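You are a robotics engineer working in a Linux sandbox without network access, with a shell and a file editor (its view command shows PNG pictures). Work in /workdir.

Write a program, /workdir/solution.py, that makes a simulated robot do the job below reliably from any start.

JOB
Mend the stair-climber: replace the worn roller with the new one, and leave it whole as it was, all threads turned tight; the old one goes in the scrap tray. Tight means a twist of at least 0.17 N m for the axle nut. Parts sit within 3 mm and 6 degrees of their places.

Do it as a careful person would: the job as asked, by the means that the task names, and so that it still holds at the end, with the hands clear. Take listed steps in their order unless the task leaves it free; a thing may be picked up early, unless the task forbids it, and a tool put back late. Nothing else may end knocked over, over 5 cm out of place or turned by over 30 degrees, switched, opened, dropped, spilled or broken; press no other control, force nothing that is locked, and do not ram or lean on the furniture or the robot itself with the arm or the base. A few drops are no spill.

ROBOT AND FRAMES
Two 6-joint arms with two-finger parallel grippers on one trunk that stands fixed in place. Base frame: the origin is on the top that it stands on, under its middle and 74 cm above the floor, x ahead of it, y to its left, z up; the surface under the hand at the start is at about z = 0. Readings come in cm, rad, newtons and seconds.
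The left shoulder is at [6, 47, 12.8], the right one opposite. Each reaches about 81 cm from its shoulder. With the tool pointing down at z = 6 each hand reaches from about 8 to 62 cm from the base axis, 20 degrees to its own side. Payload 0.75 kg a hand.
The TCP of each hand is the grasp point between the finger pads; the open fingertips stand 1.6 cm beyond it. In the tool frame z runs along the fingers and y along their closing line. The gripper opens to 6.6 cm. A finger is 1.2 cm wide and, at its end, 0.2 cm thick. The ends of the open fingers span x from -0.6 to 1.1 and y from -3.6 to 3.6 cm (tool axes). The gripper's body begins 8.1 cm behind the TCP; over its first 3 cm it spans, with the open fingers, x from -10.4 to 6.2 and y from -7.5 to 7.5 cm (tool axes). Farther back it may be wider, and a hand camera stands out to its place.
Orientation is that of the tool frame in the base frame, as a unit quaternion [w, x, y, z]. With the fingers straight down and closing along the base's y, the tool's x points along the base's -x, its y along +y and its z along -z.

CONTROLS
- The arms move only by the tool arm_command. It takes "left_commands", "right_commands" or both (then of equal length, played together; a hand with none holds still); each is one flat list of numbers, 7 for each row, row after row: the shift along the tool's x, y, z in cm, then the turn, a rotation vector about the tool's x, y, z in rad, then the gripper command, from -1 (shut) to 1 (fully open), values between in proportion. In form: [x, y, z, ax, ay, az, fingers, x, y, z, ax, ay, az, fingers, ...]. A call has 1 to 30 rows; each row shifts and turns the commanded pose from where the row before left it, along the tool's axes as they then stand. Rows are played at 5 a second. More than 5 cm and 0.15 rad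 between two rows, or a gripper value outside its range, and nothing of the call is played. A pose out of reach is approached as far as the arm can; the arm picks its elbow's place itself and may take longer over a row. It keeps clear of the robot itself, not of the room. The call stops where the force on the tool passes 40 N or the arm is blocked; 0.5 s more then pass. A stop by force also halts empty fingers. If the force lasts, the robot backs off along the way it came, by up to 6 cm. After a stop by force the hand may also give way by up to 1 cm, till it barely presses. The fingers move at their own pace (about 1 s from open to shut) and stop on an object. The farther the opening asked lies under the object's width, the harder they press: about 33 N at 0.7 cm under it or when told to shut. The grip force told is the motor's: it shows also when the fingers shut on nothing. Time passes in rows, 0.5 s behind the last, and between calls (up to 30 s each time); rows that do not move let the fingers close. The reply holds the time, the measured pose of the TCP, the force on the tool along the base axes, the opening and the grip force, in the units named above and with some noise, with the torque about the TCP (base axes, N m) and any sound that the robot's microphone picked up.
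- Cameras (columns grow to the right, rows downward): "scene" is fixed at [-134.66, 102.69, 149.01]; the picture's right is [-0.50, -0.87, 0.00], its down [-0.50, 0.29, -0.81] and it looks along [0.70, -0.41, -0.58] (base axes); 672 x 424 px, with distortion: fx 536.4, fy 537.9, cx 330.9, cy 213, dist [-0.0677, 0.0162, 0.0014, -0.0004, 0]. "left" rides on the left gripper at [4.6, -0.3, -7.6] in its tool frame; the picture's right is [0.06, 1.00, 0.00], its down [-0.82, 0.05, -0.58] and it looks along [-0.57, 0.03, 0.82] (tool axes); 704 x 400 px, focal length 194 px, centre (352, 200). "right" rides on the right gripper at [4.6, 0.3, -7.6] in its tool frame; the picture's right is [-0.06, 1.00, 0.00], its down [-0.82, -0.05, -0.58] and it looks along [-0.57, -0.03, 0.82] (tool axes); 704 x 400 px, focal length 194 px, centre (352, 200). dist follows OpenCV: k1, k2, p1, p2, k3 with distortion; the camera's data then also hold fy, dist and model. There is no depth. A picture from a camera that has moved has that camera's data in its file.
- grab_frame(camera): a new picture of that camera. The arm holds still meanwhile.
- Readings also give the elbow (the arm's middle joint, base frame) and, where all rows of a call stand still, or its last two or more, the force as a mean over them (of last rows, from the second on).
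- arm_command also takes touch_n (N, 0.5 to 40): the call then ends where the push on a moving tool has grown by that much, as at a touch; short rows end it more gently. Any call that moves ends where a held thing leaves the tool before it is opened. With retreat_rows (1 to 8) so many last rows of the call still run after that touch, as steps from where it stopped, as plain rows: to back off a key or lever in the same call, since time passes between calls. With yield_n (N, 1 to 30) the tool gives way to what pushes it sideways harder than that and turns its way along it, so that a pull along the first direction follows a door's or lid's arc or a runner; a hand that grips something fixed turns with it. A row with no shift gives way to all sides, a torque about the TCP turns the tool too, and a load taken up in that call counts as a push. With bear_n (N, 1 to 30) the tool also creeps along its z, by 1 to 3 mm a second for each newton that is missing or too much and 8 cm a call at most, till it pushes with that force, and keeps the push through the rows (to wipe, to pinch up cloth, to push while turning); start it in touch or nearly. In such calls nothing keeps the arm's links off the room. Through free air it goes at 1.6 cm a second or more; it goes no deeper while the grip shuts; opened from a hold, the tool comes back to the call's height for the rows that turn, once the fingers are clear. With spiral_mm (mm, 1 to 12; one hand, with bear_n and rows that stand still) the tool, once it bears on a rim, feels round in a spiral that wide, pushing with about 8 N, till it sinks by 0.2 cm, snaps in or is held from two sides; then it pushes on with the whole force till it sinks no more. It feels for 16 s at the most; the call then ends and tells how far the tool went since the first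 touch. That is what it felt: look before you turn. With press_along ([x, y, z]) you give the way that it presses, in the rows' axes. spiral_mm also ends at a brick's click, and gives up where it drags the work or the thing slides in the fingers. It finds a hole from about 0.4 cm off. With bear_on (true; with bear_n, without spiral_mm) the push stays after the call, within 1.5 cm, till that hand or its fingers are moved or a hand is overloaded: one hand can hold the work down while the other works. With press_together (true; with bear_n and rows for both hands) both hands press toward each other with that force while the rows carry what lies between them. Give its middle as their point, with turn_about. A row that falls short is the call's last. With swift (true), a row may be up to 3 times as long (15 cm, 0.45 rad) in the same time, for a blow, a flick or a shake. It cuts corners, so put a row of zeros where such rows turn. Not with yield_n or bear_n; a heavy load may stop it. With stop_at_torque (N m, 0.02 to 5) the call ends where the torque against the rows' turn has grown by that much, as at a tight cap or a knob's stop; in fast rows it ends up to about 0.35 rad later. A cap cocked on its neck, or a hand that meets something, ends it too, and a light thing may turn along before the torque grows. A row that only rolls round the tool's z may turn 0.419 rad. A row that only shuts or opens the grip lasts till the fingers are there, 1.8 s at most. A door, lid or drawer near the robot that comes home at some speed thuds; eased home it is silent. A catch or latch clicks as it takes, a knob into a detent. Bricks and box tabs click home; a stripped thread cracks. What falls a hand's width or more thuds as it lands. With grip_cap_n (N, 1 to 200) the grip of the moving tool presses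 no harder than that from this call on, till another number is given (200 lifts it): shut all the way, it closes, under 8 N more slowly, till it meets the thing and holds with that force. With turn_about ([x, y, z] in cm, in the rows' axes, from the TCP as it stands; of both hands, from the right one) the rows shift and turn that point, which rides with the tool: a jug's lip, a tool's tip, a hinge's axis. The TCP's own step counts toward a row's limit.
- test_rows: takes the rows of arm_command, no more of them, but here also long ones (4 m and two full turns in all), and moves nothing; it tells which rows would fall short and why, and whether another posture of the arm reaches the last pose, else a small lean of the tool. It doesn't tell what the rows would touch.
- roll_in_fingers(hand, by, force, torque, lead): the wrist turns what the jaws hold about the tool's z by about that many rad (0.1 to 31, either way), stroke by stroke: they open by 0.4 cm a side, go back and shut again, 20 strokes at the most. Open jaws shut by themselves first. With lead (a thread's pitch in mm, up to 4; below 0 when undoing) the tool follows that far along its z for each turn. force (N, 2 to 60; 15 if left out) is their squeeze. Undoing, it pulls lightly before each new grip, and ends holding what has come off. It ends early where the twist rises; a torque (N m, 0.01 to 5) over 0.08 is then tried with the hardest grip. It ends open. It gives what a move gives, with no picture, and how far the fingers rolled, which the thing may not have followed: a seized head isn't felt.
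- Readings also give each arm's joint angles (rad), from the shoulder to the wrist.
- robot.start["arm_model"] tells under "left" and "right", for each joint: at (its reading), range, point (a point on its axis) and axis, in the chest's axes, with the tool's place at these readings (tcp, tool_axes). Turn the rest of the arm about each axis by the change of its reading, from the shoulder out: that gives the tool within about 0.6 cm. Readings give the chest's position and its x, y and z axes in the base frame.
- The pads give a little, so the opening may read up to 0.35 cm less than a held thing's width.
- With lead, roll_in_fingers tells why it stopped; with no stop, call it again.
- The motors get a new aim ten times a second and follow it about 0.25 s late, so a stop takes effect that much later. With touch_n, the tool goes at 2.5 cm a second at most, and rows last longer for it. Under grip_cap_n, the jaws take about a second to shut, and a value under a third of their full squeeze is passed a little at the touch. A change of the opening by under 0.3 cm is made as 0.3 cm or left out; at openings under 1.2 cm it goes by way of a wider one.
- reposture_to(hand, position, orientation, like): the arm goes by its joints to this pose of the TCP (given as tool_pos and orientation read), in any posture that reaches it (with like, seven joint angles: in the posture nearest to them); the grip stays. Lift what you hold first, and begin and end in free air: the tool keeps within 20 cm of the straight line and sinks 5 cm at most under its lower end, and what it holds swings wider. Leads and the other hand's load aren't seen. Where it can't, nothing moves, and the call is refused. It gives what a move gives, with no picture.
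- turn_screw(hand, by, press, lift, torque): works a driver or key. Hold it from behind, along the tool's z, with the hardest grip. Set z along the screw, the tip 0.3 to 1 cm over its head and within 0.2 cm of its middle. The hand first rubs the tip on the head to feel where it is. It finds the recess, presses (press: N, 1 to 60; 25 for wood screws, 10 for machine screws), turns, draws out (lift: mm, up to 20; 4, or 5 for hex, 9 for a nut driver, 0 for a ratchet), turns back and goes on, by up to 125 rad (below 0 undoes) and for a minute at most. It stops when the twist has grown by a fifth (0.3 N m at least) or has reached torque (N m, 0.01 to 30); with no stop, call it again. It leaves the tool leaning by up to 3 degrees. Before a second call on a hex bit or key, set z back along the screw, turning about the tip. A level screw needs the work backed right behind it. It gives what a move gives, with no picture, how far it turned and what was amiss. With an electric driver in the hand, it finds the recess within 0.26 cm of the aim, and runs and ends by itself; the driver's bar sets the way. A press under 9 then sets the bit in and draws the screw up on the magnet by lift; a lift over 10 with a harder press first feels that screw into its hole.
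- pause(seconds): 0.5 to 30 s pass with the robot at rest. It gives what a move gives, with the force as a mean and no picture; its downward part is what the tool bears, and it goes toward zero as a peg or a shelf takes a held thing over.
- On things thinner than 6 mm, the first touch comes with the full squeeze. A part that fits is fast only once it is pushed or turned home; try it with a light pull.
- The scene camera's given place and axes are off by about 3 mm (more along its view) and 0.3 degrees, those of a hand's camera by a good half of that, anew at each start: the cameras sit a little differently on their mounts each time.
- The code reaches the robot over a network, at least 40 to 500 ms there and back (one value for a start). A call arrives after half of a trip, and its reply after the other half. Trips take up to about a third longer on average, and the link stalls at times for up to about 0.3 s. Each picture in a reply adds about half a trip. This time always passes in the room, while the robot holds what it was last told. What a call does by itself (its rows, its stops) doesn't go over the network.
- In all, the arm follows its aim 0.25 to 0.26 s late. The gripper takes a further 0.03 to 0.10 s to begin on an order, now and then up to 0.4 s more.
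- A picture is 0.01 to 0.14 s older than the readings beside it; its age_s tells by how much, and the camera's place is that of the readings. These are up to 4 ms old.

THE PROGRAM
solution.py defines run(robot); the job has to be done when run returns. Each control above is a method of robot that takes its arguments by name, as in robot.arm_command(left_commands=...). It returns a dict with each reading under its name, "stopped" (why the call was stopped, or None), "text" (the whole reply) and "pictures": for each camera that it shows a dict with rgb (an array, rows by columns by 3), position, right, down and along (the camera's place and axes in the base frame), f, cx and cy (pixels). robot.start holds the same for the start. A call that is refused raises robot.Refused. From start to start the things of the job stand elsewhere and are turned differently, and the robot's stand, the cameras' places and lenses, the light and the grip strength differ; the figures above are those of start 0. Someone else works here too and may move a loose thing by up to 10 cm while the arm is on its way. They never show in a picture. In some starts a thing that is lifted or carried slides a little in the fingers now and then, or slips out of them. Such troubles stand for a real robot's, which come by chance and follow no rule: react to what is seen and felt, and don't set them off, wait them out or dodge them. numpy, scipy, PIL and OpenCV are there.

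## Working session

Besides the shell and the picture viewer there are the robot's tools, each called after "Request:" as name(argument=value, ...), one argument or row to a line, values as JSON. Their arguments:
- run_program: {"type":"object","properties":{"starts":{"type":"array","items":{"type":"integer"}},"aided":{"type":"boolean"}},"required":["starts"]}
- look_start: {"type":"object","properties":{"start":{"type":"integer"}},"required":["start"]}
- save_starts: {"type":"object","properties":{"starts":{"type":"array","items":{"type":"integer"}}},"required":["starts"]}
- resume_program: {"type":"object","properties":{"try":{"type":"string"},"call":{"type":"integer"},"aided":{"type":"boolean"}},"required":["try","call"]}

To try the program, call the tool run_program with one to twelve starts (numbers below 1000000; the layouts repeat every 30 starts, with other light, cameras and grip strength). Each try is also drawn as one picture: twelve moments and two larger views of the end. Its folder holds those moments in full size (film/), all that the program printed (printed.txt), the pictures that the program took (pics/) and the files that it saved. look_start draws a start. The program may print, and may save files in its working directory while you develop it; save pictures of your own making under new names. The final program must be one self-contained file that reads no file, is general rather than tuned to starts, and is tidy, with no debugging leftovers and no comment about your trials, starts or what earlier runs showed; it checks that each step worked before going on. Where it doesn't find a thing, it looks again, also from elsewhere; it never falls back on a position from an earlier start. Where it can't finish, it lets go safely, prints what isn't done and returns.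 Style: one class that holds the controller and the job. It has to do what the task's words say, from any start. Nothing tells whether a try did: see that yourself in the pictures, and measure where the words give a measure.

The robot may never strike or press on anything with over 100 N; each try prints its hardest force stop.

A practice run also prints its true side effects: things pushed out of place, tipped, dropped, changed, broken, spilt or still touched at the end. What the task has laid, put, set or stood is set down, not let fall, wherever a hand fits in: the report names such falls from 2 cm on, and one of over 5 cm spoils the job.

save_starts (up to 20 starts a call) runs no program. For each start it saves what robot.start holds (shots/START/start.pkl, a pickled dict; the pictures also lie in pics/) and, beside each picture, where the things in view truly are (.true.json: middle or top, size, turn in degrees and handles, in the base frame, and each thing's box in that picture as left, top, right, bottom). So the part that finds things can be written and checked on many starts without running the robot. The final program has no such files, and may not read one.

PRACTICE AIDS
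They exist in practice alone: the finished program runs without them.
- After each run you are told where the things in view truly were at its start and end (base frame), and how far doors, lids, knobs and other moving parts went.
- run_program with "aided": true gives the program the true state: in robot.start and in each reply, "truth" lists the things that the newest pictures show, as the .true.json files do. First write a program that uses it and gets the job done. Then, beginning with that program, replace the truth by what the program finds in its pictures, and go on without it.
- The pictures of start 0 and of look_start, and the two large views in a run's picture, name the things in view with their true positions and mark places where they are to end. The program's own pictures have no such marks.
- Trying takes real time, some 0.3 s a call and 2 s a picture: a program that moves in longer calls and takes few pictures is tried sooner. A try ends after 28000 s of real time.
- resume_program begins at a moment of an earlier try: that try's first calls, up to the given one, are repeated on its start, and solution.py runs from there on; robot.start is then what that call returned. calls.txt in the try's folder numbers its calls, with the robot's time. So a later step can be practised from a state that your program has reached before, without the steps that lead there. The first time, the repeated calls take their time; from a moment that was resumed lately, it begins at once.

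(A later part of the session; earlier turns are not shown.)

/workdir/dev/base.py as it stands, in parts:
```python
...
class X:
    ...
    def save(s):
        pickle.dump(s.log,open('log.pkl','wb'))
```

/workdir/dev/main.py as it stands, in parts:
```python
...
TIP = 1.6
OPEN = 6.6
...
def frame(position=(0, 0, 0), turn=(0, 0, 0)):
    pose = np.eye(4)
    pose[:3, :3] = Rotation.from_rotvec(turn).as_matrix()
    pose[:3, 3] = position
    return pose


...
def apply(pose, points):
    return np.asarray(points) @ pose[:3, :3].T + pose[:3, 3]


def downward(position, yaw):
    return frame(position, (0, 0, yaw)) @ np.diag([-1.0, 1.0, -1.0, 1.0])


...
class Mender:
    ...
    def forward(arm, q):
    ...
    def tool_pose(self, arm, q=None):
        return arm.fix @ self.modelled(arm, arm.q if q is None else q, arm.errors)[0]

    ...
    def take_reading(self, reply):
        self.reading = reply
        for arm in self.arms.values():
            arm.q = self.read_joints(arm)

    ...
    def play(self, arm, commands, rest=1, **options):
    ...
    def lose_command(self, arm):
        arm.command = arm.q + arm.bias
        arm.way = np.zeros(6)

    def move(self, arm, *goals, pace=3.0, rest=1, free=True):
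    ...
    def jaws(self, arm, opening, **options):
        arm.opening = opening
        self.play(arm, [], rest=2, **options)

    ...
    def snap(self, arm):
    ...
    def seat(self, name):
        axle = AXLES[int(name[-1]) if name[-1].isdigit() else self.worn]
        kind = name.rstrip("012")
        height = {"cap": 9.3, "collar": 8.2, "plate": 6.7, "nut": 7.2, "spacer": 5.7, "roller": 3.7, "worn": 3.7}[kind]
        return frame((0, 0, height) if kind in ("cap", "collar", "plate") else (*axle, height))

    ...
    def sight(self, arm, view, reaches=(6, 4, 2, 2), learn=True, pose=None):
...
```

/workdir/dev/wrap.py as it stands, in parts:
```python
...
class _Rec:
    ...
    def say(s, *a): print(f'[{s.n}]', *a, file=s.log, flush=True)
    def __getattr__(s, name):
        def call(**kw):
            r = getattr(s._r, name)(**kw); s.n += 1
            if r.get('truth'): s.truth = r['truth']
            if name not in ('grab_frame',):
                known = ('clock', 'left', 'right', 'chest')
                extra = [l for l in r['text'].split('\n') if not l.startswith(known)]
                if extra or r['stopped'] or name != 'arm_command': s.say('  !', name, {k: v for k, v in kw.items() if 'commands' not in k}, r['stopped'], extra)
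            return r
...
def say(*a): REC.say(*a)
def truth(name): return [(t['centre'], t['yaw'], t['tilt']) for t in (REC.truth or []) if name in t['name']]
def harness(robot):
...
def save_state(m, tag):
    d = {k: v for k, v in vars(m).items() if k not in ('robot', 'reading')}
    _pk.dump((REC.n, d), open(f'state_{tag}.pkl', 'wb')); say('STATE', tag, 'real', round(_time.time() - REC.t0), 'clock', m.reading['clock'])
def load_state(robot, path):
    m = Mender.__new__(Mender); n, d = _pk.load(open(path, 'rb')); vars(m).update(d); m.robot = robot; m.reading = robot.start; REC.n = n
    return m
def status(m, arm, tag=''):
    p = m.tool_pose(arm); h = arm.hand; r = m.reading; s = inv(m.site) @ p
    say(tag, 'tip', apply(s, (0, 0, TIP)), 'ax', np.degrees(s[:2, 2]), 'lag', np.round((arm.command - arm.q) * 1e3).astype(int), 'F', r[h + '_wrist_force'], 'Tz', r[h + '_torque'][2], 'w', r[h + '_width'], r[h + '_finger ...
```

```bash
cd /workdir; cat runs/010_start*/log.txt | sort -k2,2 -s | cut -c1-200
```

```text
[1]   ! arm_command {} None ['head pan, tilt: [-0.204, 1.161]']
[2]   ! arm_command {} None ['head pan, tilt: [-0.204, 1.161]']
[3]   ! arm_command {} None ['head pan, tilt: [-0.204, 1.161]']
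[4]   ! arm_command {} None ['head pan, tilt: [-0.204, 1.161]']
[5]   ! arm_command {} None ['head pan, tilt: [-0.204, 1.161]']
[6]   ! arm_command {} None ['head pan, tilt: [-0.204, 1.161]']
[7]   ! arm_command {} None ['head pan, tilt: [-0.204, 1.161]']
[8]   ! arm_command {} None ['head pan, tilt: [-0.204, 1.161]']
[9]   ! arm_command {} None ['head pan, tilt: [-0.204, 1.161]']
[10]   ! arm_command {} None ['head pan, tilt: [-0.204, 1.161]']
[11]   ! arm_command {} None ['head pan, tilt: [-0.204, 1.161]']
[12]   ! arm_command {} None ['head pan, tilt: [-0.204, 1.161]']
[13]   ! arm_command {} None ['head pan, tilt: [-0.204, 1.161]']
[14]   ! arm_command {} None ['head pan, tilt: [-0.204, 1.161]']
[15]   ! arm_command {} None ['head pan, tilt: [-0.204, 1.161]']
[16]   ! arm_command {} None ['head pan, tilt: [-0.204, 1.161]']
[17]   ! arm_command {} None ['head pan, tilt: [-0.204, 1.161]']
[18]   ! arm_command {} None ['head pan, tilt: [-0.204, 1.161]']
[19]   ! arm_command {} None ['head pan, tilt: [-0.204, 1.161]']
[20]   ! arm_command {} None ['head pan, tilt: [-0.204, 1.161]']
[21]   ! arm_command {} None ['head pan, tilt: [-0.204, 1.161]']
[22]   ! arm_command {} None ['head pan, tilt: [-0.204, 1.161]']
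[23]   ! arm_command {} None ['head pan, tilt: [-0.204, 1.161]']
[24]   ! arm_command {} None ['head pan, tilt: [-0.204, 1.161]']
[25]   ! arm_command {} None ['head pan, tilt: [-0.204, 1.161]']
[26]   ! arm_command {} None ['head pan, tilt: [-0.204, 1.161]']
[27]   ! arm_command {} None ['head pan, tilt: [-0.204, 1.161]']
[28]   ! arm_command {} None ['head pan, tilt: [-0.204, 1.161]']
[29]   ! arm_command {} None ['head pan, tilt: [-0.204, 1.161]']
[30]   ! arm_command {} None ['head pan, tilt: [-0.204, 1.161]']
[31]   ! arm_command {} None ['head pan, tilt: [-0.204, 1.161]']
[32]   ! arm_command {} None ['head pan, tilt: [-0.204, 1.161]']
[33]   ! arm_command {} None ['head pan, tilt: [-0.204, 1.161]']
[34]   ! arm_command {} None ['head pan, tilt: [-0.204, 1.161]']
[35]   ! arm_command {} None ['head pan, tilt: [-0.204, 1.161]']
[36]   ! arm_command {} None ['head pan, tilt: [-0.204, 1.161]']
[37]   ! arm_command {} None ['head pan, tilt: [-0.204, 1.161]']
[38]   ! arm_command {} None ['head pan, tilt: [-0.204, 1.161]']
[39]   ! arm_command {} None ['head pan, tilt: [-0.204, 1.161]']
[40]   ! arm_command {} None ['head pan, tilt: [-0.204, 1.161]']
[41]   ! arm_command {} None ['head pan, tilt: [-0.204, 1.161]']
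[42]   ! arm_command {} None ['head pan, tilt: [-0.204, 1.161]']
[43]   ! arm_command {} None ['head pan, tilt: [-0.204, 1.161]']
[44]   ! arm_command {} None ['head pan, tilt: [-0.204, 1.161]']
[45]   ! arm_command {} None ['head pan, tilt: [-0.204, 1.161]']
[46]   ! arm_command {} None ['head pan, tilt: [-0.204, 1.161]']
[47]   ! arm_command {} None ['head pan, tilt: [-0.204, 1.161]']
[48]   ! arm_command {} None ['head pan, tilt: [-0.204, 1.161]']
[49]   ! arm_command {} None ['head pan, tilt: [-0.204, 1.161]']
[50]   ! arm_command {} None ['head pan, tilt: [-0.204, 1.161]']
[51]   ! arm_command {} None ['head pan, tilt: [-0.204, 1.161]']
[52]   ! arm_command {} None ['head pan, tilt: [-0.204, 1.161]']
[53]   ! arm_command {} None ['head pan, tilt: [-0.204, 1.161]']
[54]   ! arm_command {} None ['head pan, tilt: [-0.204, 1.161]']
[55]   ! arm_command {} None ['head pan, tilt: [-0.204, 1.161]']
[56]   ! arm_command {} None ['head pan, tilt: [-0.204, 1.161]']
[57]   ! arm_command {} None ['head pan, tilt: [-0.204, 1.161]']
[58]   ! arm_command {} None ['head pan, tilt: [-0.204, 1.161]']
[59]   ! arm_command {} None ['head pan, tilt: [-0.204, 1.161]']
[60]   ! arm_command {} None ['head pan, tilt: [-0.204, 1.161]']
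[61]   ! arm_command {} None ['head pan, tilt: [-0.204, 1.161]']
[62]   ! arm_command {} None ['head pan, tilt: [-0.204, 1.161]']
[63]   ! arm_command {} None ['head pan, tilt: [-0.204, 1.161]']
[64]   ! arm_command {} None ['head pan, tilt: [-0.204, 1.161]']
[65]   ! arm_command {} None ['head pan, tilt: [-0.204, 1.161]']
[66]   ! arm_command {} None ['head pan, tilt: [-0.204, 1.161]']
[67]   ! arm_command {} None ['head pan, tilt: [-0.204, 1.161]']
[68]   ! arm_command {} None ['head pan, tilt: [-0.204, 1.161]']
[69]   ! arm_command {} None ['head pan, tilt: [-0.204, 1.161]']
[70]   ! arm_command {} None ['head pan, tilt: [-0.204, 1.161]']
[71]   ! arm_command {} None ['head pan, tilt: [-0.204, 1.161]']
[72]   ! arm_command {} None ['head pan, tilt: [-0.204, 1.161]']
[73]   ! arm_command {} None ['head pan, tilt: [-0.204, 1.161]']
[74]   ! arm_command {} None ['head pan, tilt: [-0.204, 1.161]']
[75]   ! arm_command {} None ['head pan, tilt: [-0.204, 1.161]']
[76]   ! arm_command {} None ['head pan, tilt: [-0.204, 1.161]']
[77]   ! arm_command {} None ['head pan, tilt: [-0.204, 1.161]']
[78]   ! arm_command {} None ['head pan, tilt: [-0.204, 1.161]']
[79]   ! arm_command {} None ['head pan, tilt: [-0.204, 1.161]']
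[80]   ! arm_command {} None ['head pan, tilt: [-0.204, 1.161]']
[81]   ! arm_command {} None ['head pan, tilt: [-0.204, 1.161]']
[82]   ! arm_command {} None ['head pan, tilt: [-0.204, 1.161]']
[83]   ! arm_command {} None ['head pan, tilt: [-0.204, 1.161]']
[84]   ! arm_command {} None ['head pan, tilt: [-0.204, 1.161]']
[85]   ! arm_command {} None ['head pan, tilt: [-0.204, 1.161]']
[86]   ! arm_command {} None ['head pan, tilt: [-0.204, 1.161]']
[87]   ! arm_command {} None ['head pan, tilt: [-0.204, 1.161]']
[88]   ! arm_command {} None ['head pan, tilt: [-0.204, 1.161]']
[89]   ! arm_command {} None ['head pan, tilt: [-0.204, 1.161]']
[90]   ! arm_command {} None ['head pan, tilt: [-0.204, 1.161]']
[91]   ! arm_command {} None ['head pan, tilt: [-0.204, 1.161]']
[92]   ! arm_command {} None ['head pan, tilt: [-0.204, 1.161]']
 [  0.   -28.23 -28.59   0.13  -0.07  -0.  ]]
 [  0.   -35.99 -28.88  -0.08  -0.08   0.  ]]
 [  0.   -30.02 -28.67   0.09  -0.15  -0.  ]]
 [ 28.23   0.     0.18  20.5    0.18  -0.  ]
 [ 30.02   0.     0.17  20.46   0.15  -0.01]
 [ 35.99  -0.    -0.02  20.69  -0.04  -0.01]
[12] A ( 3 19 15) ( 7  1 15) (14 -1 18) (13 -10 18) ( 0 -2 17) (-2 -2 15) ( 0  1  7) (-4  1 -1) wait(-8  0 -7) down(-21  1 -41)
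[42] A (-8  8 21) (-4  5 22) (-1 -6 23) ( 4 -8 26) ( 4 -17 27) (12  1 20) (15  9  7) (-2  0 -13) wait(-8  0 -22) down(-26  0 -71)
[72] A ( 2 -2 -2) ( 1 -2 12) ( 2 -3 15) (-1 -5 25) ( 4 -5 25) (16 -1 20) ( 1  1 -2) (-1  1 -4) wait(-4  3 -8) down(-29  2 -52)
[12] A (-9 -3  2) ( 0 -2 13) ( 8 -3 15) (10 -4 16) (10 -1 16) ( 8 -2 15) (-5  3 16) (-6  3 14) wait(-10  4  8) down(-23  3 -30)
[42] A ( 9  4 -1) ( 8 -6 21) ( 9 -6 22) ( 9 -1 20) ( 4 -1 19) (-10  1  8) (-12  1  5) (-12  3  4) wait(-12  2  2) down(-10  3 -21)
[72] A (-4 -3 18) (-2 -4 20) (26  2 20) (24  1 19) ( 2 -11 11) (-10 -3  9) (-11 -3  8) (-5 -2  3) wait(-8  3  1) down(-27  5 -40)
[12] A (22 29 45) (25 -5 52) (-2 -6  4) (-9 -10  1) (-10 -8  1) (-10  9  7) (-1  6 17) ( 6 -8 20) wait( 5 -9 16) down(-3 -13 -17)
[42] A (-7 18 13) (-6 -1 18) (-2 -12 17) (-2 -10 19) ( 2  4 22) (14  3 20) (13  2 18) (10  2 14) wait( 4  3  5) down(-15  3 -28)
[72] A (-8  7 -8) (-2  7  0) ( 2 -6  6) ( 3 -7  9) ( 3 -7 10) ( 3 -7 12) ( 2 -7 11) ( 5  7  9) wait( 5  9  9) down(-6 14 -24)
[22] B (15 -14 23) (17 -12 30) (-5  0 13) (-7  0 14) (-8  4 14) (-2  4 15) (-2  3 15) (-1  3 16) wait(-1  3 20) down(-12  2  4)
[52] B (-14 -13 -5) (17 -13 39) (16  4 42) (-4  1 16) (-6  6 16) (-12  6 18) ( 0 -2 30) ( 2 -6 32) wait( 3 -5 35) down( 6 -4 13)
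[82] B (-5 -6  7) ( 0 -6 12) ( 0  1 13) ( 3  1 16) ( 3  2 18) ( 3  5 22) ( 3  5 22) ( 2  4 22) wait( 0  3 22) down(-17  3 -10)
[22] B (10  2 30) (10 -4 34) (11 -4 36) ( 9  0 35) (-13  0 15) (-15  5 14) (-14  5 15) ( 9  6 44) wait(12  5 50) down(14  4 19)
[52] B (-4  3 -6) (-2  2  0) ( 7  0 11) ( 6  0 18) ( 6 -3 26) ( 5 -5 25) ( 3 -1 24) (-1 -1 21) wait(-7  1 18) down(-34  0 -20)
[82] B (13 -8 10) (17 -7 27) ( 5 -6 14) (-14 -2 -2) (-23  4 -4) (-2  5 19) (-1  3 22) ( 0  1 24) wait( 3 -1 29) down( 3  1 13)
[22] B (-17 -13  2) ( 2 -13 20) ( 6  7 24) ( 8  8 27) ( 8  6 29) ( 8  3 30) (-4 -12 29) (-4  4 31) wait(-4  5 32) down(-15  4  0)
[52] B ( 7 -23 -2) (-2 -2  7) (-4 -1 12) (-1  7 16) ( 0  8 18) ( 2  3 20) ( 2 -10 24) ( 1  1 26) wait( 1  3 28) down(-18  5  4)
[82] B (-10 -11  9) ( 3 -4 34) ( 5  6 37) ( 5  7 37) ( 5  7 37) ( 4  7 36) ( 1 -5 36) (-1 -6 34) wait(-5 -6 31) down(-20 -6 -7)
[32] C ( 5  8  3) ( 7 -22 -1) (-8 11 12) (-3  3  5) (-2 -13 15) ( 4 -12  0) (-8 11  4) ( 6  6 19) wait( 9  7 24) down( 5  6  0)
[62] C (15 -2  1) ( 2 -19 -10) ( 3  0 13) ( 5  0 -4) ( 5 -5  1) (-2 -4 -3) (-7  7  9) ( 1  3  1) wait( 3  4  5) down( 5  4 -7)
[92] C (-15 -1 -1) (-6 -10  1) ( 3  1  4) (10 -6 22) (-11 -7 -12) (12 -3 12) (-3 14 -3) ( 7 -7 15) wait(11 -5 20) down(-2  1 -13)
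[32] C ( 1 -4 -12) (-1 -14 -4) (-3 -1  8) (-1 -1 10) ( 6  1 25) ( 4 -9 -1) (-8  4  6) ( 1  5  8) wait( 5  7 13) down( 1  6 -6)
[62] C ( 9 16 15) ( 8 -16 17) (-3 -7 -2) (-8  4 19) ( 1  2 12) (15  2 28) (-5 -6 10) (-3 -11 10) wait( 2 -6 18) down(-6 -1 -15)
[92] C (-22  1 -2) (-4 -25 13) (-6 -9 30) (-1 -6 27) ( 7  5 33) (-7 -4 -6) (-3 -2 -4) (-2 -9 -4) wait( 3 -6 -1) down( 5  2 -17)
[32] C (17  3 -2) ( 2 -9 -5) ( 0 -10 14) ( 3  9 14) (-5 -2 10) ( 4 -6 12) ( 0 -2 12) ( 4  5 21) wait( 6  6 24) down(-5  7  1)
[62] C ( 7 31 31) (-11 -1 29) (-2 -6 42) ( 4  1 12) (-13 -1  2) ( 3  4  7) (15  6 25) ( 2 -17 -12) wait( 5 -14 -9) down(-4 -2 -41)
[92] C ( 5 -4  5) (-4 -22 10) ( 5 -10 -7) ( 4  8  5) ( 8 -4  2) (-3 -8  6) (-4  3 -8) (-5  3  8) wait( 0  3 15) down(-9  7 -7)
[92] [[  0.02  -0.27 -30.86   0.16 -21.57   0.  ]
[92] [[  0.06  -0.22 -29.96  -0.04 -21.57  -0.  ]
[92] [[  0.07  -0.33 -30.89   0.14 -21.57  -0.01]
```

```bash
cd /workdir; sed -i "s/known = ('clock', 'left', 'right', 'chest')/known = ('clock', 'left', 'right', 'chest', 'head')/" dev/wrap.py
python3 - <<'EOF'
import pickle,numpy as np
s=pickle.load(open('/workdir/shots/0/start.pkl','rb'))
print(s['arm_model']['right']['range'])
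EOF
cat > dev/e6.py <<'EOF'
def axes_rt(m,R,g,point=(0,0,TIP)):
    p=m.tool_pose(R); J=m.forward(R,R.q)[1]; J[:3]+=np.cross(J[3:].T,p[:3,:3]@point).T
    t=J[:3,0]/np.linalg.norm(J[:3,0]); A=np.array([np.cross(t,(0,0,1)),t,(0,0,1)])
    return A@(apply(g,point)-apply(p,point)),A@J[:3]
def settle2(m,R,g,across=0.06,point=(0,0,TIP)):
    out=[]
    for i in range(12):
        e,J=axes_rt(m,R,g,point); out.append('(%d %d %d)'%tuple(np.round(e*100)))
        if np.hypot(*e[:2])<across: break
        d=np.zeros(6)
        if abs(e[0])>across*0.6: d[2]=0.4*e[0]/J[0,2]; d[4]=0.6*e[0]/J[0,4]
        if abs(e[1])>across*0.6: d[0]=0.5*e[1]/J[1,0]; d[3]=0.6*e[1]/J[1,3]
        m.play(R,[R.command+d],rest=1)
    say('settle',' '.join(out))
def run(robot):
    robot=harness(robot); m=load_state(robot,'/workdir/runs/007_start0/state_collar.pkl'); R=m.arms['right']; rad=np.radians; H=m.site[:3,3]
    def grab(name,z,yaw,opening,shut=True):
        c=(m.site@m.seat(name))[:3,3]; g=downward(c+(0,0,z+TIP),rad(yaw)); m.jaws(R,opening)
        top=downward((c[0],c[1],14.5),rad(yaw))
        m.move(R,top,frame((0,0,2.2))@g,rest=2); v=m.snap(R); say(m.sight(R,v)); status(m,R,name+' hover')
        m.move(R,g,pace=0.8,rest=2); status(m,R,'down')
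        v=m.snap(R); say(m.sight(R,v,learn=False)); settle2(m,R,g); status(m,R,'settled')
        if shut: m.jaws(R,0); status(m,R,'shut'); m.snap(R)
        m.mounted.discard(name)
        return g
    def park(name,xy,z,opening,yaw=60,top=13.5):
        p=m.tool_pose(R); up=p.copy(); up[2,3]=top; m.move(R,up,pace=1.0); status(m,R,'lifted'); m.snap(R); say(truth(name[:3])); R.fix=np.eye(4)
        g=downward((*xy,z+TIP),rad(yaw)); m.move(R,downward((*xy,top),rad(yaw)),frame((0,0,1.0))@g,rest=2); m.snap(R); status(m,R,'over table')
        m.move(R,frame((0,0,-0.3))@g,pace=0.4,free=False); status(m,R,'on table'); m.jaws(R,opening); m.snap(R)
        m.move(R,frame((0,0,3))@g); m.snap(R); say(truth(name[:3])); m.move(R,downward((*xy,14.5),rad(yaw)))
    g=grab('nut2',0.45,60,4.0)
    for i in range(7):
        m.take_reading(robot.roll_in_fingers(hand='right',by=-20,force=25,lead=-1.0)); m.lose_command(R); status(m,R,'rolled'); m.snap(R); say(truth('nut'),R.q)
        if m.reading['right_finger_force']>3: break
    park('nut2',(22,-26),0.45,4.0)
    save_state(m,'nut2')
    for name,xy,yaw in (('nut0',(22,-32),110),('nut1',(22,-38),0)):
        g=grab(name,0.45,yaw,4.0,shut=False); m.jaws(R,3.4); turned=0
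        def roll(to):
            d=to-R.command[5]; n=int(abs(d)/0.41)+1; grip=2*R.opening/OPEN-1
            m.take_reading(robot.arm_command(right_commands=[0,0,0,0,0,float(d/n),grip]*n)); R.command=R.command+np.eye(6)[5]*d
        for k in range(16):
            roll(1.57); m.jaws(R,0); z0=m.tool_pose(R)[2,3]; status(m,R,f'grip {k}')
            if k==0:
                for i in range(8): roll(R.command[5]-0.02); say('T',m.reading['right_torque'][2],R.q[5]-R.command[5])
            roll(-1.57); status(m,R,'turned'); m.snap(R); say(truth('nut'))
            if k>=8:
                c0=R.command.copy(); z0=m.tool_pose(R)[2,3]; c=c0.copy(); c[1]=R.q[1]-0.045
                m.play(R,[c],rest=2); status(m,R,'pulled')
                if m.tool_pose(R)[2,3]>z0+0.25: break
                m.play(R,[c0],rest=0)
            m.jaws(R,3.4)
        park(name,xy,0.45,4.0)
        save_state(m,name)
EOF
cat dev/main.py dev/wrap.py dev/e6.py > solution.py
```

```text
[[-3.05433, 3.05433], [-1.81514, 1.22173], [0.0, 0.0], [0.03491, 3.10669], [-3.05433, 3.05433], [-1.8326, 2.19911], [-3.05433, 3.05433]]
```

Request:
resume_program(
  try="007_start0",
  call=82,
  aided=true,
)

```text
start 0: the program ran to its end; ended at 883 s after 212 calls; force stops 5, the hardest at 59 N; side effects: none; picture: runs/011_start0/film.png
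truly, at the start (base frame, cm): inner star plate middle [17.8, -10.0, 5.4], turned -90.0 degrees; trolley roller middle [21.7, -10.0, 4.7], turned -90.0 degrees; trolley roller middle [13.9, -5.5, 4.7], turned -90.0 degrees; roller middle [2.6, -14.3, 1.0], turned -66.0 degrees; outer star plate middle [17.8, -10.0, 7.5], turned -90.0 degrees; axle nut middle [21.7, -10.0, 8.0], turned -90.0 degrees; axle nut middle [13.9, -5.5, 8.0], turned -90.0 degrees; hub cap middle [16.5, -10.0, 10.2], turned -90.0 degrees; worn roller middle [13.9, -14.5, 4.7], turned -90.0 degrees; scrap top [19.5, 19.9, 0.4], turned -85.0 degrees; climber leaflet middle [40.4, -21.1, 13.3], turned -85.0 degrees; scrap tray middle [19.5, 19.9, 1.5], turned -85.0 degrees
truly, at the end (base frame, cm): inner star plate middle [17.8, -10.0, 5.4], turned -89.0 degrees; trolley roller middle [21.6, -9.9, 4.7], turned -86.0 degrees; trolley roller middle [13.8, -5.6, 4.7], turned -88.0 degrees; roller middle [2.6, -14.3, 1.0], turned -66.0 degrees; outer star plate middle [17.7, -10.0, 7.5], turned -89.0 degrees; axle nut middle [21.7, -9.9, 8.3], turned -72.0 degrees; axle nut middle [13.8, -5.6, 8.0], turned -88.0 degrees; hub cap middle [28.4, -23.9, 0.9], turned -105.0 degrees; scrap top [19.5, 19.9, 0.4], turned -85.0 degrees; climber leaflet middle [62.4, -27.6, 13.4], turned -90.0 degrees; scrap tray middle [19.5, 19.9, 1.5], turned -85.0 degrees
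```

```bash
cd /workdir; cut -c1-230 runs/011_start0/log.txt | head -120
```

```text
[85] True
[85] nut2 hover tip [-3.13 -4.73  9.51] ax [ 0.35 -0.63] lag [ -3  10   4  16  -6 -12] F [1.6, 0.0, 3.7] Tz 0.04 w 3.99 0.1
[86] down tip [-2.45 -4.62  7.5 ] ax [ 0.03 -0.03] lag [ -4   9   5  17  -3 -13] F [-0.7, 0.1, 4.9] Tz -0.02 w 3.99 0.1
[87] True
[89] settle (13 12 21) (3 7 41) (1 5 43)
[89] settled tip [-2.56 -4.53  7.22] ax [-0.25 -0.06] lag [ -1   3   3  17  -3 -13] F [-0.6, -1.5, 3.3] Tz 0.01 w 3.99 0.1
[90] shut tip [-2.63 -4.51  7.22] ax [-0.48 -0.03] lag [-1  3  3 13 -3 -3] F [-0.2, 0.3, 5.2] Tz 0.0 w 2.37 32.7
[92]   ! roll_in_fingers {'hand': 'right', 'by': -20, 'force': 25, 'lead': -1.0} None ['fingers rolled: -12.235', 'strokes: 6']
[92] rolled tip [-2.48 -4.45  7.37] ax [-0.64 -0.64] lag [-2 -7 -2 11  0 -9] F [-0.5, 2.5, 1.5] Tz -0.01 w 6.6 0.1
[93] [([21.7, -9.9, 8.0], -89.0, 0), ([13.8, -5.5, 8.0], -89.0, 0), ([14.0, -14.5, 8.2], -112.0, 0)] [ 1.31  0.03  2.    0.01  1.15 -2.73]
[94]   ! roll_in_fingers {'hand': 'right', 'by': -20, 'force': 25, 'lead': -1.0} None ['fingers rolled: -9.25', 'strokes: 4']
[94] rolled tip [-2.55 -4.58  7.79] ax [-0.55 -1.09] lag [-2 -7 -2 11  0 -9] F [0.2, -3.0, -0.3] Tz -0.03 w 6.6 0.0
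[95] [([21.7, -9.9, 8.0], -89.0, 0), ([13.9, -5.6, 8.0], -89.0, 0), ([14.0, -14.6, 8.4], 60.0, 0)] [ 1.31  0.03  1.99  0.01  1.17 -2.78]
[96]   ! roll_in_fingers {'hand': 'right', 'by': -20, 'force': 25, 'lead': -1.0} None ['fingers rolled: -6.109', 'strokes: 5']
[96] rolled tip [-2.27 -4.49  8.1 ] ax [-0.55 -1.24] lag [-2 -7 -2 11  0 -9] F [0.8, -0.1, -0.4] Tz 0.02 w 5.76 0.0
[97] [([21.6, -9.9, 8.0], -88.0, 0), ([13.7, -5.6, 8.0], -88.0, 0), ([14.0, -14.6, 8.5], 51.0, 0)] [ 1.3   0.03  1.98  0.01  1.18 -2.59]
[98]   ! roll_in_fingers {'hand': 'right', 'by': -20, 'force': 25, 'lead': -1.0} None ['fingers rolled: -9.425', 'strokes: 4']
[98] rolled tip [-2.39 -4.59  8.41] ax [-0.71 -1.41] lag [-2 -7 -2 11  0 -9] F [1.2, 0.4, 0.2] Tz 0.01 w 6.6 0.0
[99] [([21.6, -9.9, 8.0], -88.0, 0), ([13.7, -5.7, 8.0], -88.0, 0), ([14.0, -14.7, 8.6], -127.0, 0)] [ 1.3   0.03  1.98  0.01  1.2  -2.56]
[100]   ! roll_in_fingers {'hand': 'right', 'by': -20, 'force': 25, 'lead': -1.0} None ['fingers rolled: -12.566', 'strokes: 5']
[100] rolled tip [-2.31 -4.56  8.81] ax [-0.76 -1.48] lag [-2 -7 -2 11  0 -9] F [-0.2, 0.2, 0.1] Tz 0.0 w 3.72 0.0
[101] [([21.7, -9.9, 8.0], -88.0, 0), ([13.7, -5.7, 8.0], -88.0, 0), ([14.1, -14.7, 8.6], -127.0, 0)] [ 1.3   0.02  1.96  0.01  1.21 -2.53]
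[102]   ! roll_in_fingers {'hand': 'right', 'by': -20, 'force': 25, 'lead': -1.0} None ['fingers rolled: -12.741', 'strokes: 5']
[102] rolled tip [-2.28 -4.52  9.06] ax [-0.89 -1.35] lag [-2 -7 -2 11  0 -9] F [1.1, 0.2, 0.1] Tz 0.01 w 3.72 0.1
[103] [([21.7, -9.9, 8.0], -88.0, 0), ([13.7, -5.7, 8.0], -88.0, 0), ([14.1, -14.7, 8.6], -119.0, 0)] [ 1.3   0.02  1.96  0.01  1.22 -2.69]
[104]   ! roll_in_fingers {'hand': 'right', 'by': -20, 'force': 25, 'lead': -1.0} the grip shut on nothing ['fingers rolled: -6.283', 'strokes: 3', 'stopped: the grip shut on nothing']
[104] rolled tip [-2.39 -4.39  9.45] ax [-0.65 -0.74] lag [-2 -7 -2 11  0 -9] F [0.0, 0.1, 1.6] Tz -0.02 w 0.0 22.7
[105] [([21.8, -10.0, 8.0], -91.0, 0), ([14.0, -5.4, 8.0], -91.0, 0), ([13.2, -13.9, 8.5], -120.0, 17)] [1.31 0.01 1.96 0.01 1.22 0.46]
[106] lifted tip [-2.46 -4.46 11.53] ax [-0.99 -1.59] lag [ -2 -35 -10   9   2  -8] F [0.5, 2.3, -5.3] Tz -0.04 w 0.0 23.2
[107] [([21.8, -10.0, 8.0], -91.0, 0), ([14.0, -5.4, 8.0], -91.0, 0), ([8.8, -12.5, 1.3], -55.0, 90)]
[109] over table tip [  5.51 -16.27   1.35] ax [0.11 0.07] lag [  0   7  -2   7   0 -10] F [0.3, 0.8, 4.2] Tz -0.05 w 0.0 22.9
[110] on table tip [  5.42 -16.06   0.  ] ax [ 0.06 -0.12] lag [ 2  3 -1 10  3 -6] F [-1.2, -2.5, 2.0] Tz 0.0 w 0.0 23.5
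[114] [([21.8, -10.0, 8.0], -91.0, 0), ([14.0, -5.4, 8.0], -91.0, 0)]
[115] STATE nut2 real 948 clock 602.3
[118] True
[118] nut0 hover tip [ 4.73 -0.24  9.47] ax [-0.7  -0.27] lag [ 2  2  0  8 -7 -3] F [0.4, 0.9, 3.9] Tz -0.01 w 3.99 0.0
[119] down tip [ 5.36 -0.09  7.48] ax [-0.1  -0.38] lag [-3 -3  6  9 -7 -3] F [-0.5, 0.2, 3.5] Tz 0.0 w 3.99 0.1
[120] True
[132] settle (15 20 18) (-5 7 24) (-6 7 25) (-9 0 26) (8 3 49) (8 2 49) (8 3 48) (6 2 48) (-2 -10 48) (-3 -10 48) (-3 -10 48) (-3 -8 48)
[132] settled tip [5.14 0.07 7.18] ax [-0.2 -0. ] lag [-6 -7 -3  2 -1 -3] F [-3.4, -0.9, 1.7] Tz -0.04 w 4.02 1.4
[135] grip 0 tip [ 5.44 -0.    7.22] ax [0.15 0.02] lag [-1 -6 -4  7  1 -3] F [2.1, 1.6, 5.4] Tz 0.08 w 2.37 33.1
[136] T -0.13 0.014423096013117753
[137] T -0.15 0.021114198082536895
[138] T -0.16 0.01928412810074942
[139] T -0.22 0.016542197518040203
[140] T -0.16 0.018426670676785273
[141] T -0.14 0.020536364949109487
[142] T -0.13 0.014798642470432943
[143] T -0.16 0.018711294757175922
[144] turned tip [5.08 0.22 7.22] ax [-0.15  0.24] lag [ -9  -7  -2   2   2 -20] F [-3.1, 1.2, 1.3] Tz -0.05 w 2.37 33.3
[145] [([21.8, -10.1, 8.0], 89.0, 1), ([14.1, -5.4, 8.1], -91.0, 1)]
[147]   ! arm_command {} stopped in row 6 (right hand): the force on the tool passed its limit at 59 N (the readings are from after the stop); the commanded pose is now the measured one ['stops so far: 1, the hardest at 59 N', 'st
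[148]   ! arm_command {} None ['stops so far: 1, the hardest at 59 N']
[148] grip 1 tip [ 5.03 -2.01  7.08] ax [-1.23 -4.15] lag [   6    3  -23   15  -65 1549] F [-2.9, -0.8, 2.5] Tz 0.04 w 0.0 25.4
[149]   ! arm_command {} None ['stops so far: 1, the hardest at 59 N']
[149] turned tip [ 6.   -2.25  7.09] ax [ 0.03 -4.29] lag [  19    3  -22   38  -57 1475] F [3.8, -2.9, 1.1] Tz -0.15 w 0.0 25.6
[150] [([21.6, -9.9, 8.1], 112.0, 0), ([13.7, -5.6, 8.0], -88.0, 0)]
[151]   ! arm_command {} None ['stops so far: 1, the hardest at 59 N']
[152]   ! arm_command {} None ['stops so far: 1, the hardest at 59 N']
[153]   ! arm_command {} None ['stops so far: 1, the hardest at 59 N']
[153] grip 2 tip [ 4.99 -1.82  7.33] ax [-0.58 -3.6 ] lag [  -1   10  -23   21  -58 1491] F [-2.7, -1.0, 4.7] Tz 0.02 w 0.0 25.4
[154]   ! arm_command {} None ['stops so far: 1, the hardest at 59 N']
[154] turned tip [ 5.9  -2.21  7.34] ax [-0.   -3.92] lag [  17   10  -23   35  -58 1474] F [4.4, -3.4, 3.7] Tz -0.12 w 0.0 26.1
[155] [([21.7, -9.9, 8.1], -106.0, 0), ([13.8, -5.6, 8.0], -88.0, 0)]
[156]   ! arm_command {} None ['stops so far: 1, the hardest at 59 N']
[157]   ! arm_command {} None ['stops so far: 1, the hardest at 59 N']
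[158]   ! arm_command {} None ['stops so far: 1, the hardest at 59 N']
[158] grip 3 tip [ 4.95 -1.85  7.36] ax [-0.76 -3.73] lag [   0    9  -21   19  -63 1490] F [-3.0, 1.2, 4.3] Tz 0.04 w 0.0 25.7
[159]   ! arm_command {} None ['stops so far: 1, the hardest at 59 N']
[159] turned tip [ 5.9  -2.2   7.37] ax [ 0.05 -4.03] lag [  16    9  -21   37  -60 1468] F [2.4, -4.8, 2.4] Tz -0.11 w 0.0 25.9
[160] [([21.7, -9.9, 8.2], 18.0, 0), ([13.7, -5.6, 8.0], -88.0, 0)]
[161]   ! arm_command {} None ['stops so far: 1, the hardest at 59 N']
[162]   ! arm_command {} None ['stops so far: 1, the hardest at 59 N']
[163]   ! arm_command {} None ['stops so far: 1, the hardest at 59 N']
[163] grip 4 tip [ 4.95 -1.84  7.42] ax [-0.8  -3.61] lag [   0   11  -22   18  -62 1490] F [-3.7, -1.5, 2.8] Tz -0.02 w 0.0 26.4
[164]   ! arm_command {} None ['stops so far: 1, the hardest at 59 N']
[164] turned tip [ 5.93 -2.2   7.43] ax [ 0.04 -3.95] lag [  18   10  -21   36  -61 1479] F [2.1, -6.1, 0.9] Tz -0.1 w 0.0 25.0
[165] [([21.7, -9.9, 8.2], 148.0, 0), ([13.8, -5.6, 8.0], -88.0, 0)]
[166]   ! arm_command {} None ['stops so far: 1, the hardest at 59 N']
[167]   ! arm_command {} None ['stops so far: 1, the hardest at 59 N']
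[168]   ! arm_command {} None ['stops so far: 1, the hardest at 59 N']
[168] grip 5 tip [ 5.12 -1.95  7.42] ax [-0.54 -3.84] lag [   2   11  -22   24  -64 1489] F [-5.2, -8.2, 0.0] Tz 0.05 w 0.0 25.9
[169]   ! arm_command {} None ['stops so far: 1, the hardest at 59 N']
[169] turned tip [ 5.97 -2.19  7.42] ax [ 0.15 -3.87] lag [  18   11  -21   37  -58 1470] F [2.2, -7.0, 1.8] Tz -0.1 w 0.0 26.0
[170] [([21.7, -9.9, 8.2], -85.0, 0), ([13.8, -5.6, 8.0], -88.0, 0)]
[171]   ! arm_command {} None ['stops so far: 1, the hardest at 59 N']
[172]   ! arm_command {} None ['stops so far: 1, the hardest at 59 N']
[173]   ! arm_command {} None ['stops so far: 1, the hardest at 59 N']
[173] grip 6 tip [ 4.9  -1.78  7.43] ax [-1.03 -3.57] lag [   1    9  -19   13  -65 1491] F [-4.8, -3.5, 3.5] Tz 0.06 w 0.0 25.5
[174]   ! arm_command {} None ['stops so far: 1, the hardest at 59 N']
[174] turned tip [ 6.09 -2.1   7.4 ] ax [ 0.16 -3.71] lag [  20    8  -18   36  -56 1474] F [6.6, 0.7, 6.6] Tz -0.14 w 0.0 25.7
[175] [([21.7, -9.9, 8.3], 52.0, 0), ([13.8, -5.6, 8.0], -88.0, 0)]
[176]   ! arm_command {} None ['stops so far: 1, the hardest at 59 N']
[177]   ! arm_command {} None ['stops so far: 1, the hardest at 59 N']
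[178]   ! arm_command {} None ['stops so far: 1, the hardest at 59 N']
[178] grip 7 tip [ 5.   -1.9   7.46] ax [-0.7  -3.72] lag [   1   12  -21   20  -65 1490] F [-4.7, -5.8, 0.7] Tz 0.02 w 0.0 25.0
[179]   ! arm_command {} None ['stops so far: 1, the hardest at 59 N']
[179] turned tip [ 5.98 -2.21  7.45] ax [ 0.19 -3.9 ] lag [  18   11  -21   38  -59 1470] F [1.7, -8.4, 2.3] Tz -0.15 w 0.0 25.9
[180] [([21.7, -9.9, 8.3], 164.0, 0), ([13.7, -5.6, 8.0], -88.0, 0)]
[181]   ! arm_command {} None ['stops so far: 1, the hardest at 59 N']
[182]   ! arm_command {} None ['stops so far: 1, the hardest at 59 N']
[183]   ! arm_command {} None ['stops so far: 1, the hardest at 59 N']
[183] grip 8 tip [ 5.09 -1.94  7.45] ax [-0.71 -3.67] lag [   4   12  -22   20  -64 1491] F [-4.1, -8.3, 0.2] Tz 0.04 w 0.0 26.4
[184]   ! arm_command {} None ['stops so far: 1, the hardest at 59 N']
[184] turned tip [ 6.03 -2.24  7.46] ax [ 0.07 -3.81] lag [  21   12  -22   36  -59 1473] F [4.5, -1.2, 3.6] Tz -0.14 w 0.0 25.7
[185] [([21.7, -9.9, 8.3], -81.0, 0), ([13.8, -5.6, 8.0], -88.0, 0)]
[186]   ! arm_command {} None ['stops so far: 1, the hardest at 59 N']
[186] pulled tip [ 5.49 -2.14  7.89] ax [-1.2  -4.17] lag [  17  -45   -6   16  -89 1484] F [0.9, -6.7, -2.9] Tz -0.01 w 0.0 25.7
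[187]   ! arm_command {} None ['stops so far: 1, the hardest at 59 N']
[187] lifted tip [ 6.8  -2.44 10.83] ax [ 2.56 -7.61] lag [   5  -71   -3  101    2 1467] F [-0.4, 1.2, -6.2] Tz -0.01 w 0.0 25.3
[188] [([21.7, -9.9, 8.3], -85.0, 0), ([13.8, -5.6, 8.0], -88.0, 0)]
[189]   ! arm_command {} None ['stops so far: 1, the hardest at 59 N']
[190]   ! arm_command {} None ['stops so far: 1, the hardest at 59 N']
[191] over table tip [10.28 -0.3   4.63] ax [ 6.08 -1.06] lag [-359 -530  793  127 -256 2336] F [9.3, -1.8, 34.0] Tz -0.07 w 0.0 25.4
[192]   ! arm_command {} stopped in row 2 (right hand): the force on the tool passed its limit at 44 N (the readings are from after the stop); the commanded pose is now the measured one ['stops so far: 2, the hardest at 59 N', 'st
[192] on table tip [10.34 -0.29  4.79] ax [ 6.3  -0.33] lag [-215 -343  470   83 -149 1396] F [-3.6, -8.1, -1.9] Tz 0.09 w 0.0 0.0
[193]   ! arm_command {} None ['stops so far: 2, the hardest at 59 N']
[195]   ! arm_command {} None ['stops so far: 2, the hardest at 59 N']
[196] [([21.7, -9.9, 8.3], -72.0, 0), ([13.8, -5.6, 8.0], -88.0, 0)]
[197]   ! arm_command {} stopped in row 11 (right hand): the force on the tool passed its limit at 43 N (the readings are from after the stop); the commanded pose is now the measured one ['stops so far: 3, the hardest at 59 N', 's
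```

View /workdir/runs/011_start0/film.png

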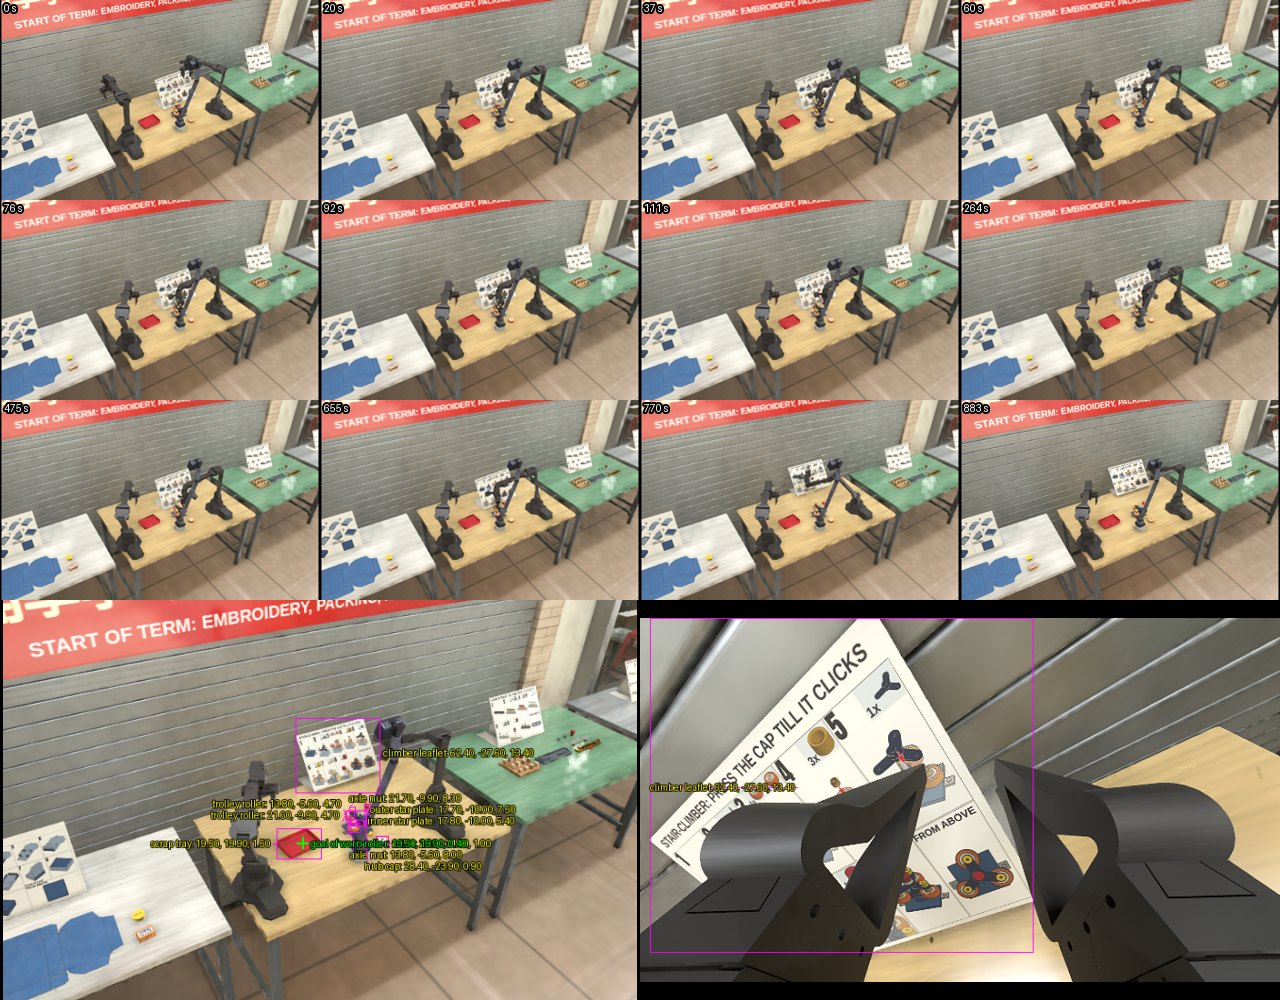

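```bash
cd /workdir
python3 - <<'EOF'
from PIL import Image
import glob,json
ims=[]
for s in (0,2,5,7,11,13):
    f=glob.glob(f'/workdir/shots/{s}/pics/*scene.png')[0]; a=Image.open(f).convert('RGB'); ims.append(a)
W=Image.new('RGB',(672*2,424*3))
for k,a in enumerate(ims): W.paste(a.resize((672,424)),(672*(k%2),424*(k//2)))
W.save('/workdir/m.png')
EOF
ls runs/011_start0/film | head -20
```

```text
00_0s.png
01_20s.png
02_37s.png
03_60s.png
04_76s.png
05_92s.png
06_111s.png
07_264s.png
08_475s.png
09_655s.png
10_770s.png
11_883s.png
```

View /workdir/m.png

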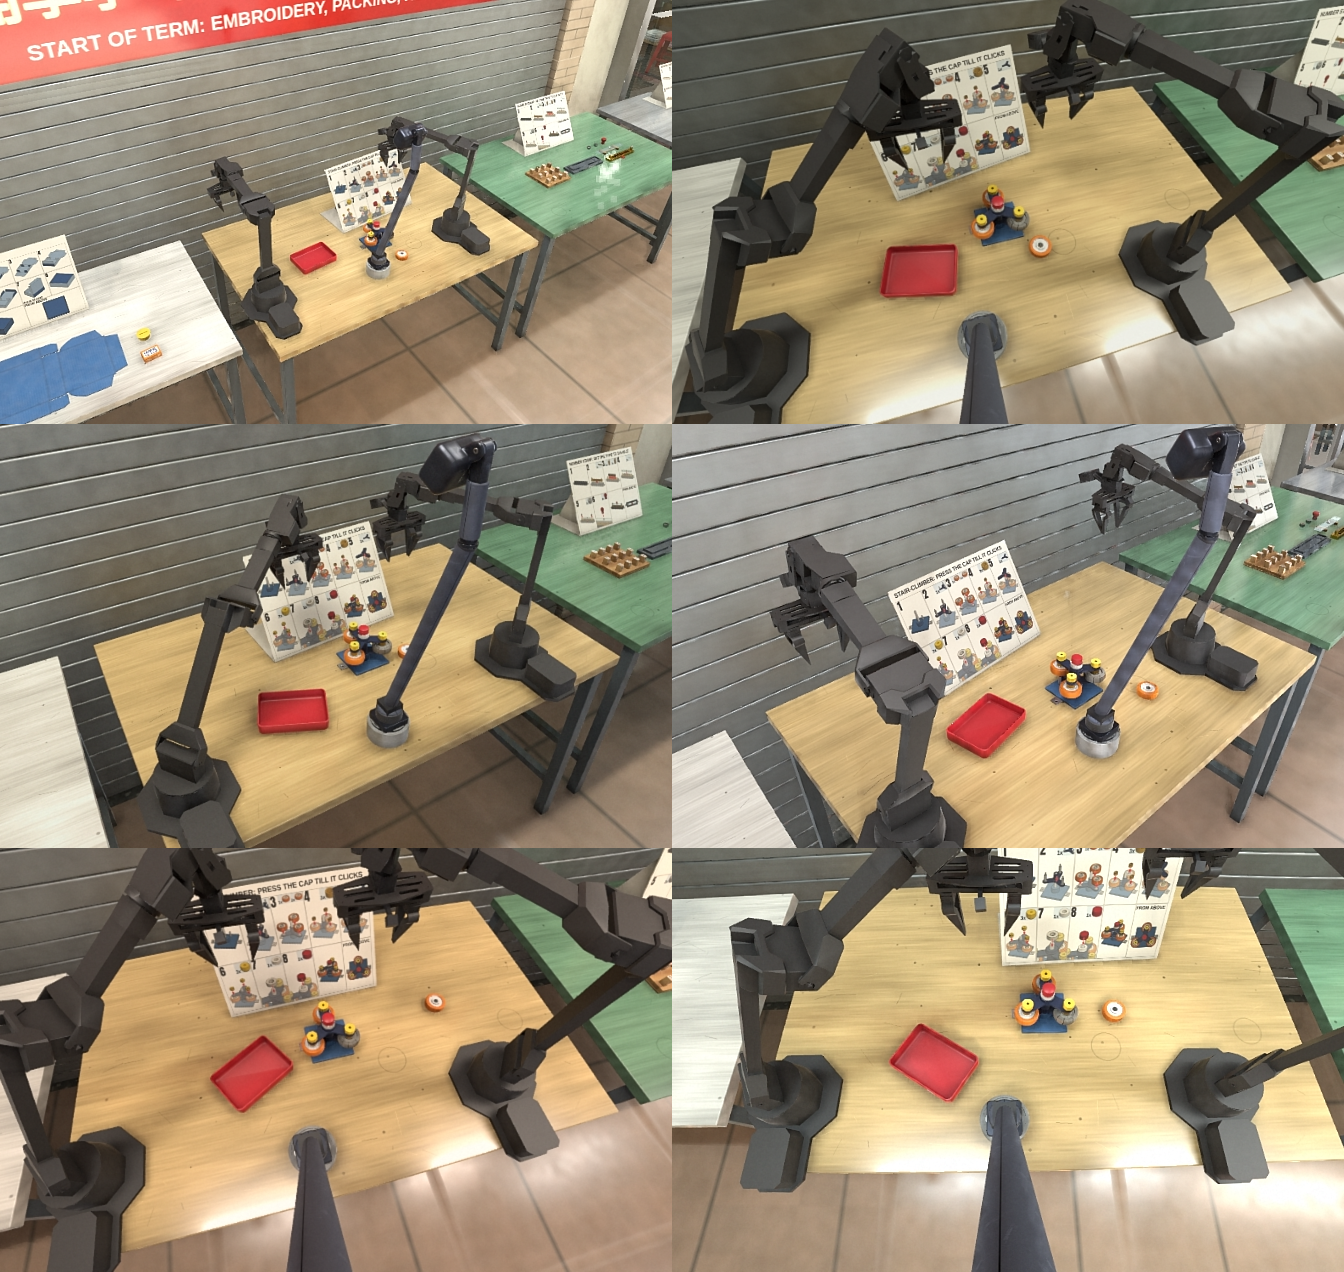

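```bash
cd /workdir; python3 - <<'EOF'
import json,glob,numpy as np,pickle
out=[]
for s in range(30):
    T={}
    for f in glob.glob(f'shots/{s}/pics/*.true.json')+glob.glob(f'shots/{s}/*.true.json'):
        d=json.load(open(f)); d=d if isinstance(d,list) else d.get('things',d)
        for t in d: T.setdefault(t['name'],t)
    if s==0: print(T['climber leaflet'],T['scrap tray'],T['scrap'])
    h=np.array(T['hub cap']['centre'][:2]) if 'hub cap' in T else None
    tr=T['scrap tray']; c=np.array(tr['centre'][:2]); a=np.radians(tr['yaw']); u=np.array([np.cos(a),np.sin(a)]); v=np.array([-u[1],u[0]])
    best=min(np.linalg.norm(c+i*u*4.2+j*v*1.5-(6,-47)) for i in(-1,1) for j in(-1,0,1))
    lf=T.get('climber leaflet'); r=T.get('roller')
    print(s,h,'tray',c,tr['yaw'],'d',round(best,1),'leaf',lf and (lf['centre'][:2],lf['yaw']),'new',r and r['centre'][:2])
    out.append((s,h,c,tr['yaw'],lf,r))
pickle.dump(out,open('dev/layouts.pkl','wb'))
s=pickle.load(open('shots/0/start.pkl','rb')); print(np.round(s['arm_model']['right']['point'],1),s['arm_model']['right']['tcp'],s['arm_model']['right']['at'])
EOF
```

```text
{'name': 'climber leaflet', 'centre': [40.4, -21.1, 13.3], 'size': [42.0, 19.3, 26.5], 'yaw': -85.0, 'tilt': 0, 'foot_top_z': [0.0, 26.5], 'box': [320, 147, 412, 233]} {'name': 'scrap tray', 'centre': [19.5, 19.9, 1.5], 'size': [17.0, 12.0, 3.0], 'yaw': -85.0, 'tilt': 0, 'foot_top_z': [0.0, 3.0], 'box': [290, 242, 337, 274]} {'name': 'scrap', 'top': [19.5, 19.9, 0.4], 'size': [16.4, 11.4], 'yaw': -85.0}
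0 [ 16.5 -10. ] tray [19.5 19.9] -85.0 d 63.8 leaf ([40.4, -21.1], -85.0) new [2.6, -14.3]
1 [ 26.5 -10. ] tray [14.1 14.9] -124.0 d 58.0 leaf ([48.9, 3.5], -82.0) new [22.1, -29.3]
2 [ 26.5 -10. ] tray [18.1 10.9] -102.0 d 55.0 leaf ([53.8, -3.4], -79.0) new [17.0, -18.3]
3 [11.5 -5. ] tray [ 7.  16.4] -61.0 d 59.0 leaf ([38.0, 2.0], -99.0) new [6.8, -16.9]Traceback (most recent call last):
  File "<stdin>", line 10, in <module>
KeyError: 'scrap tray'
```

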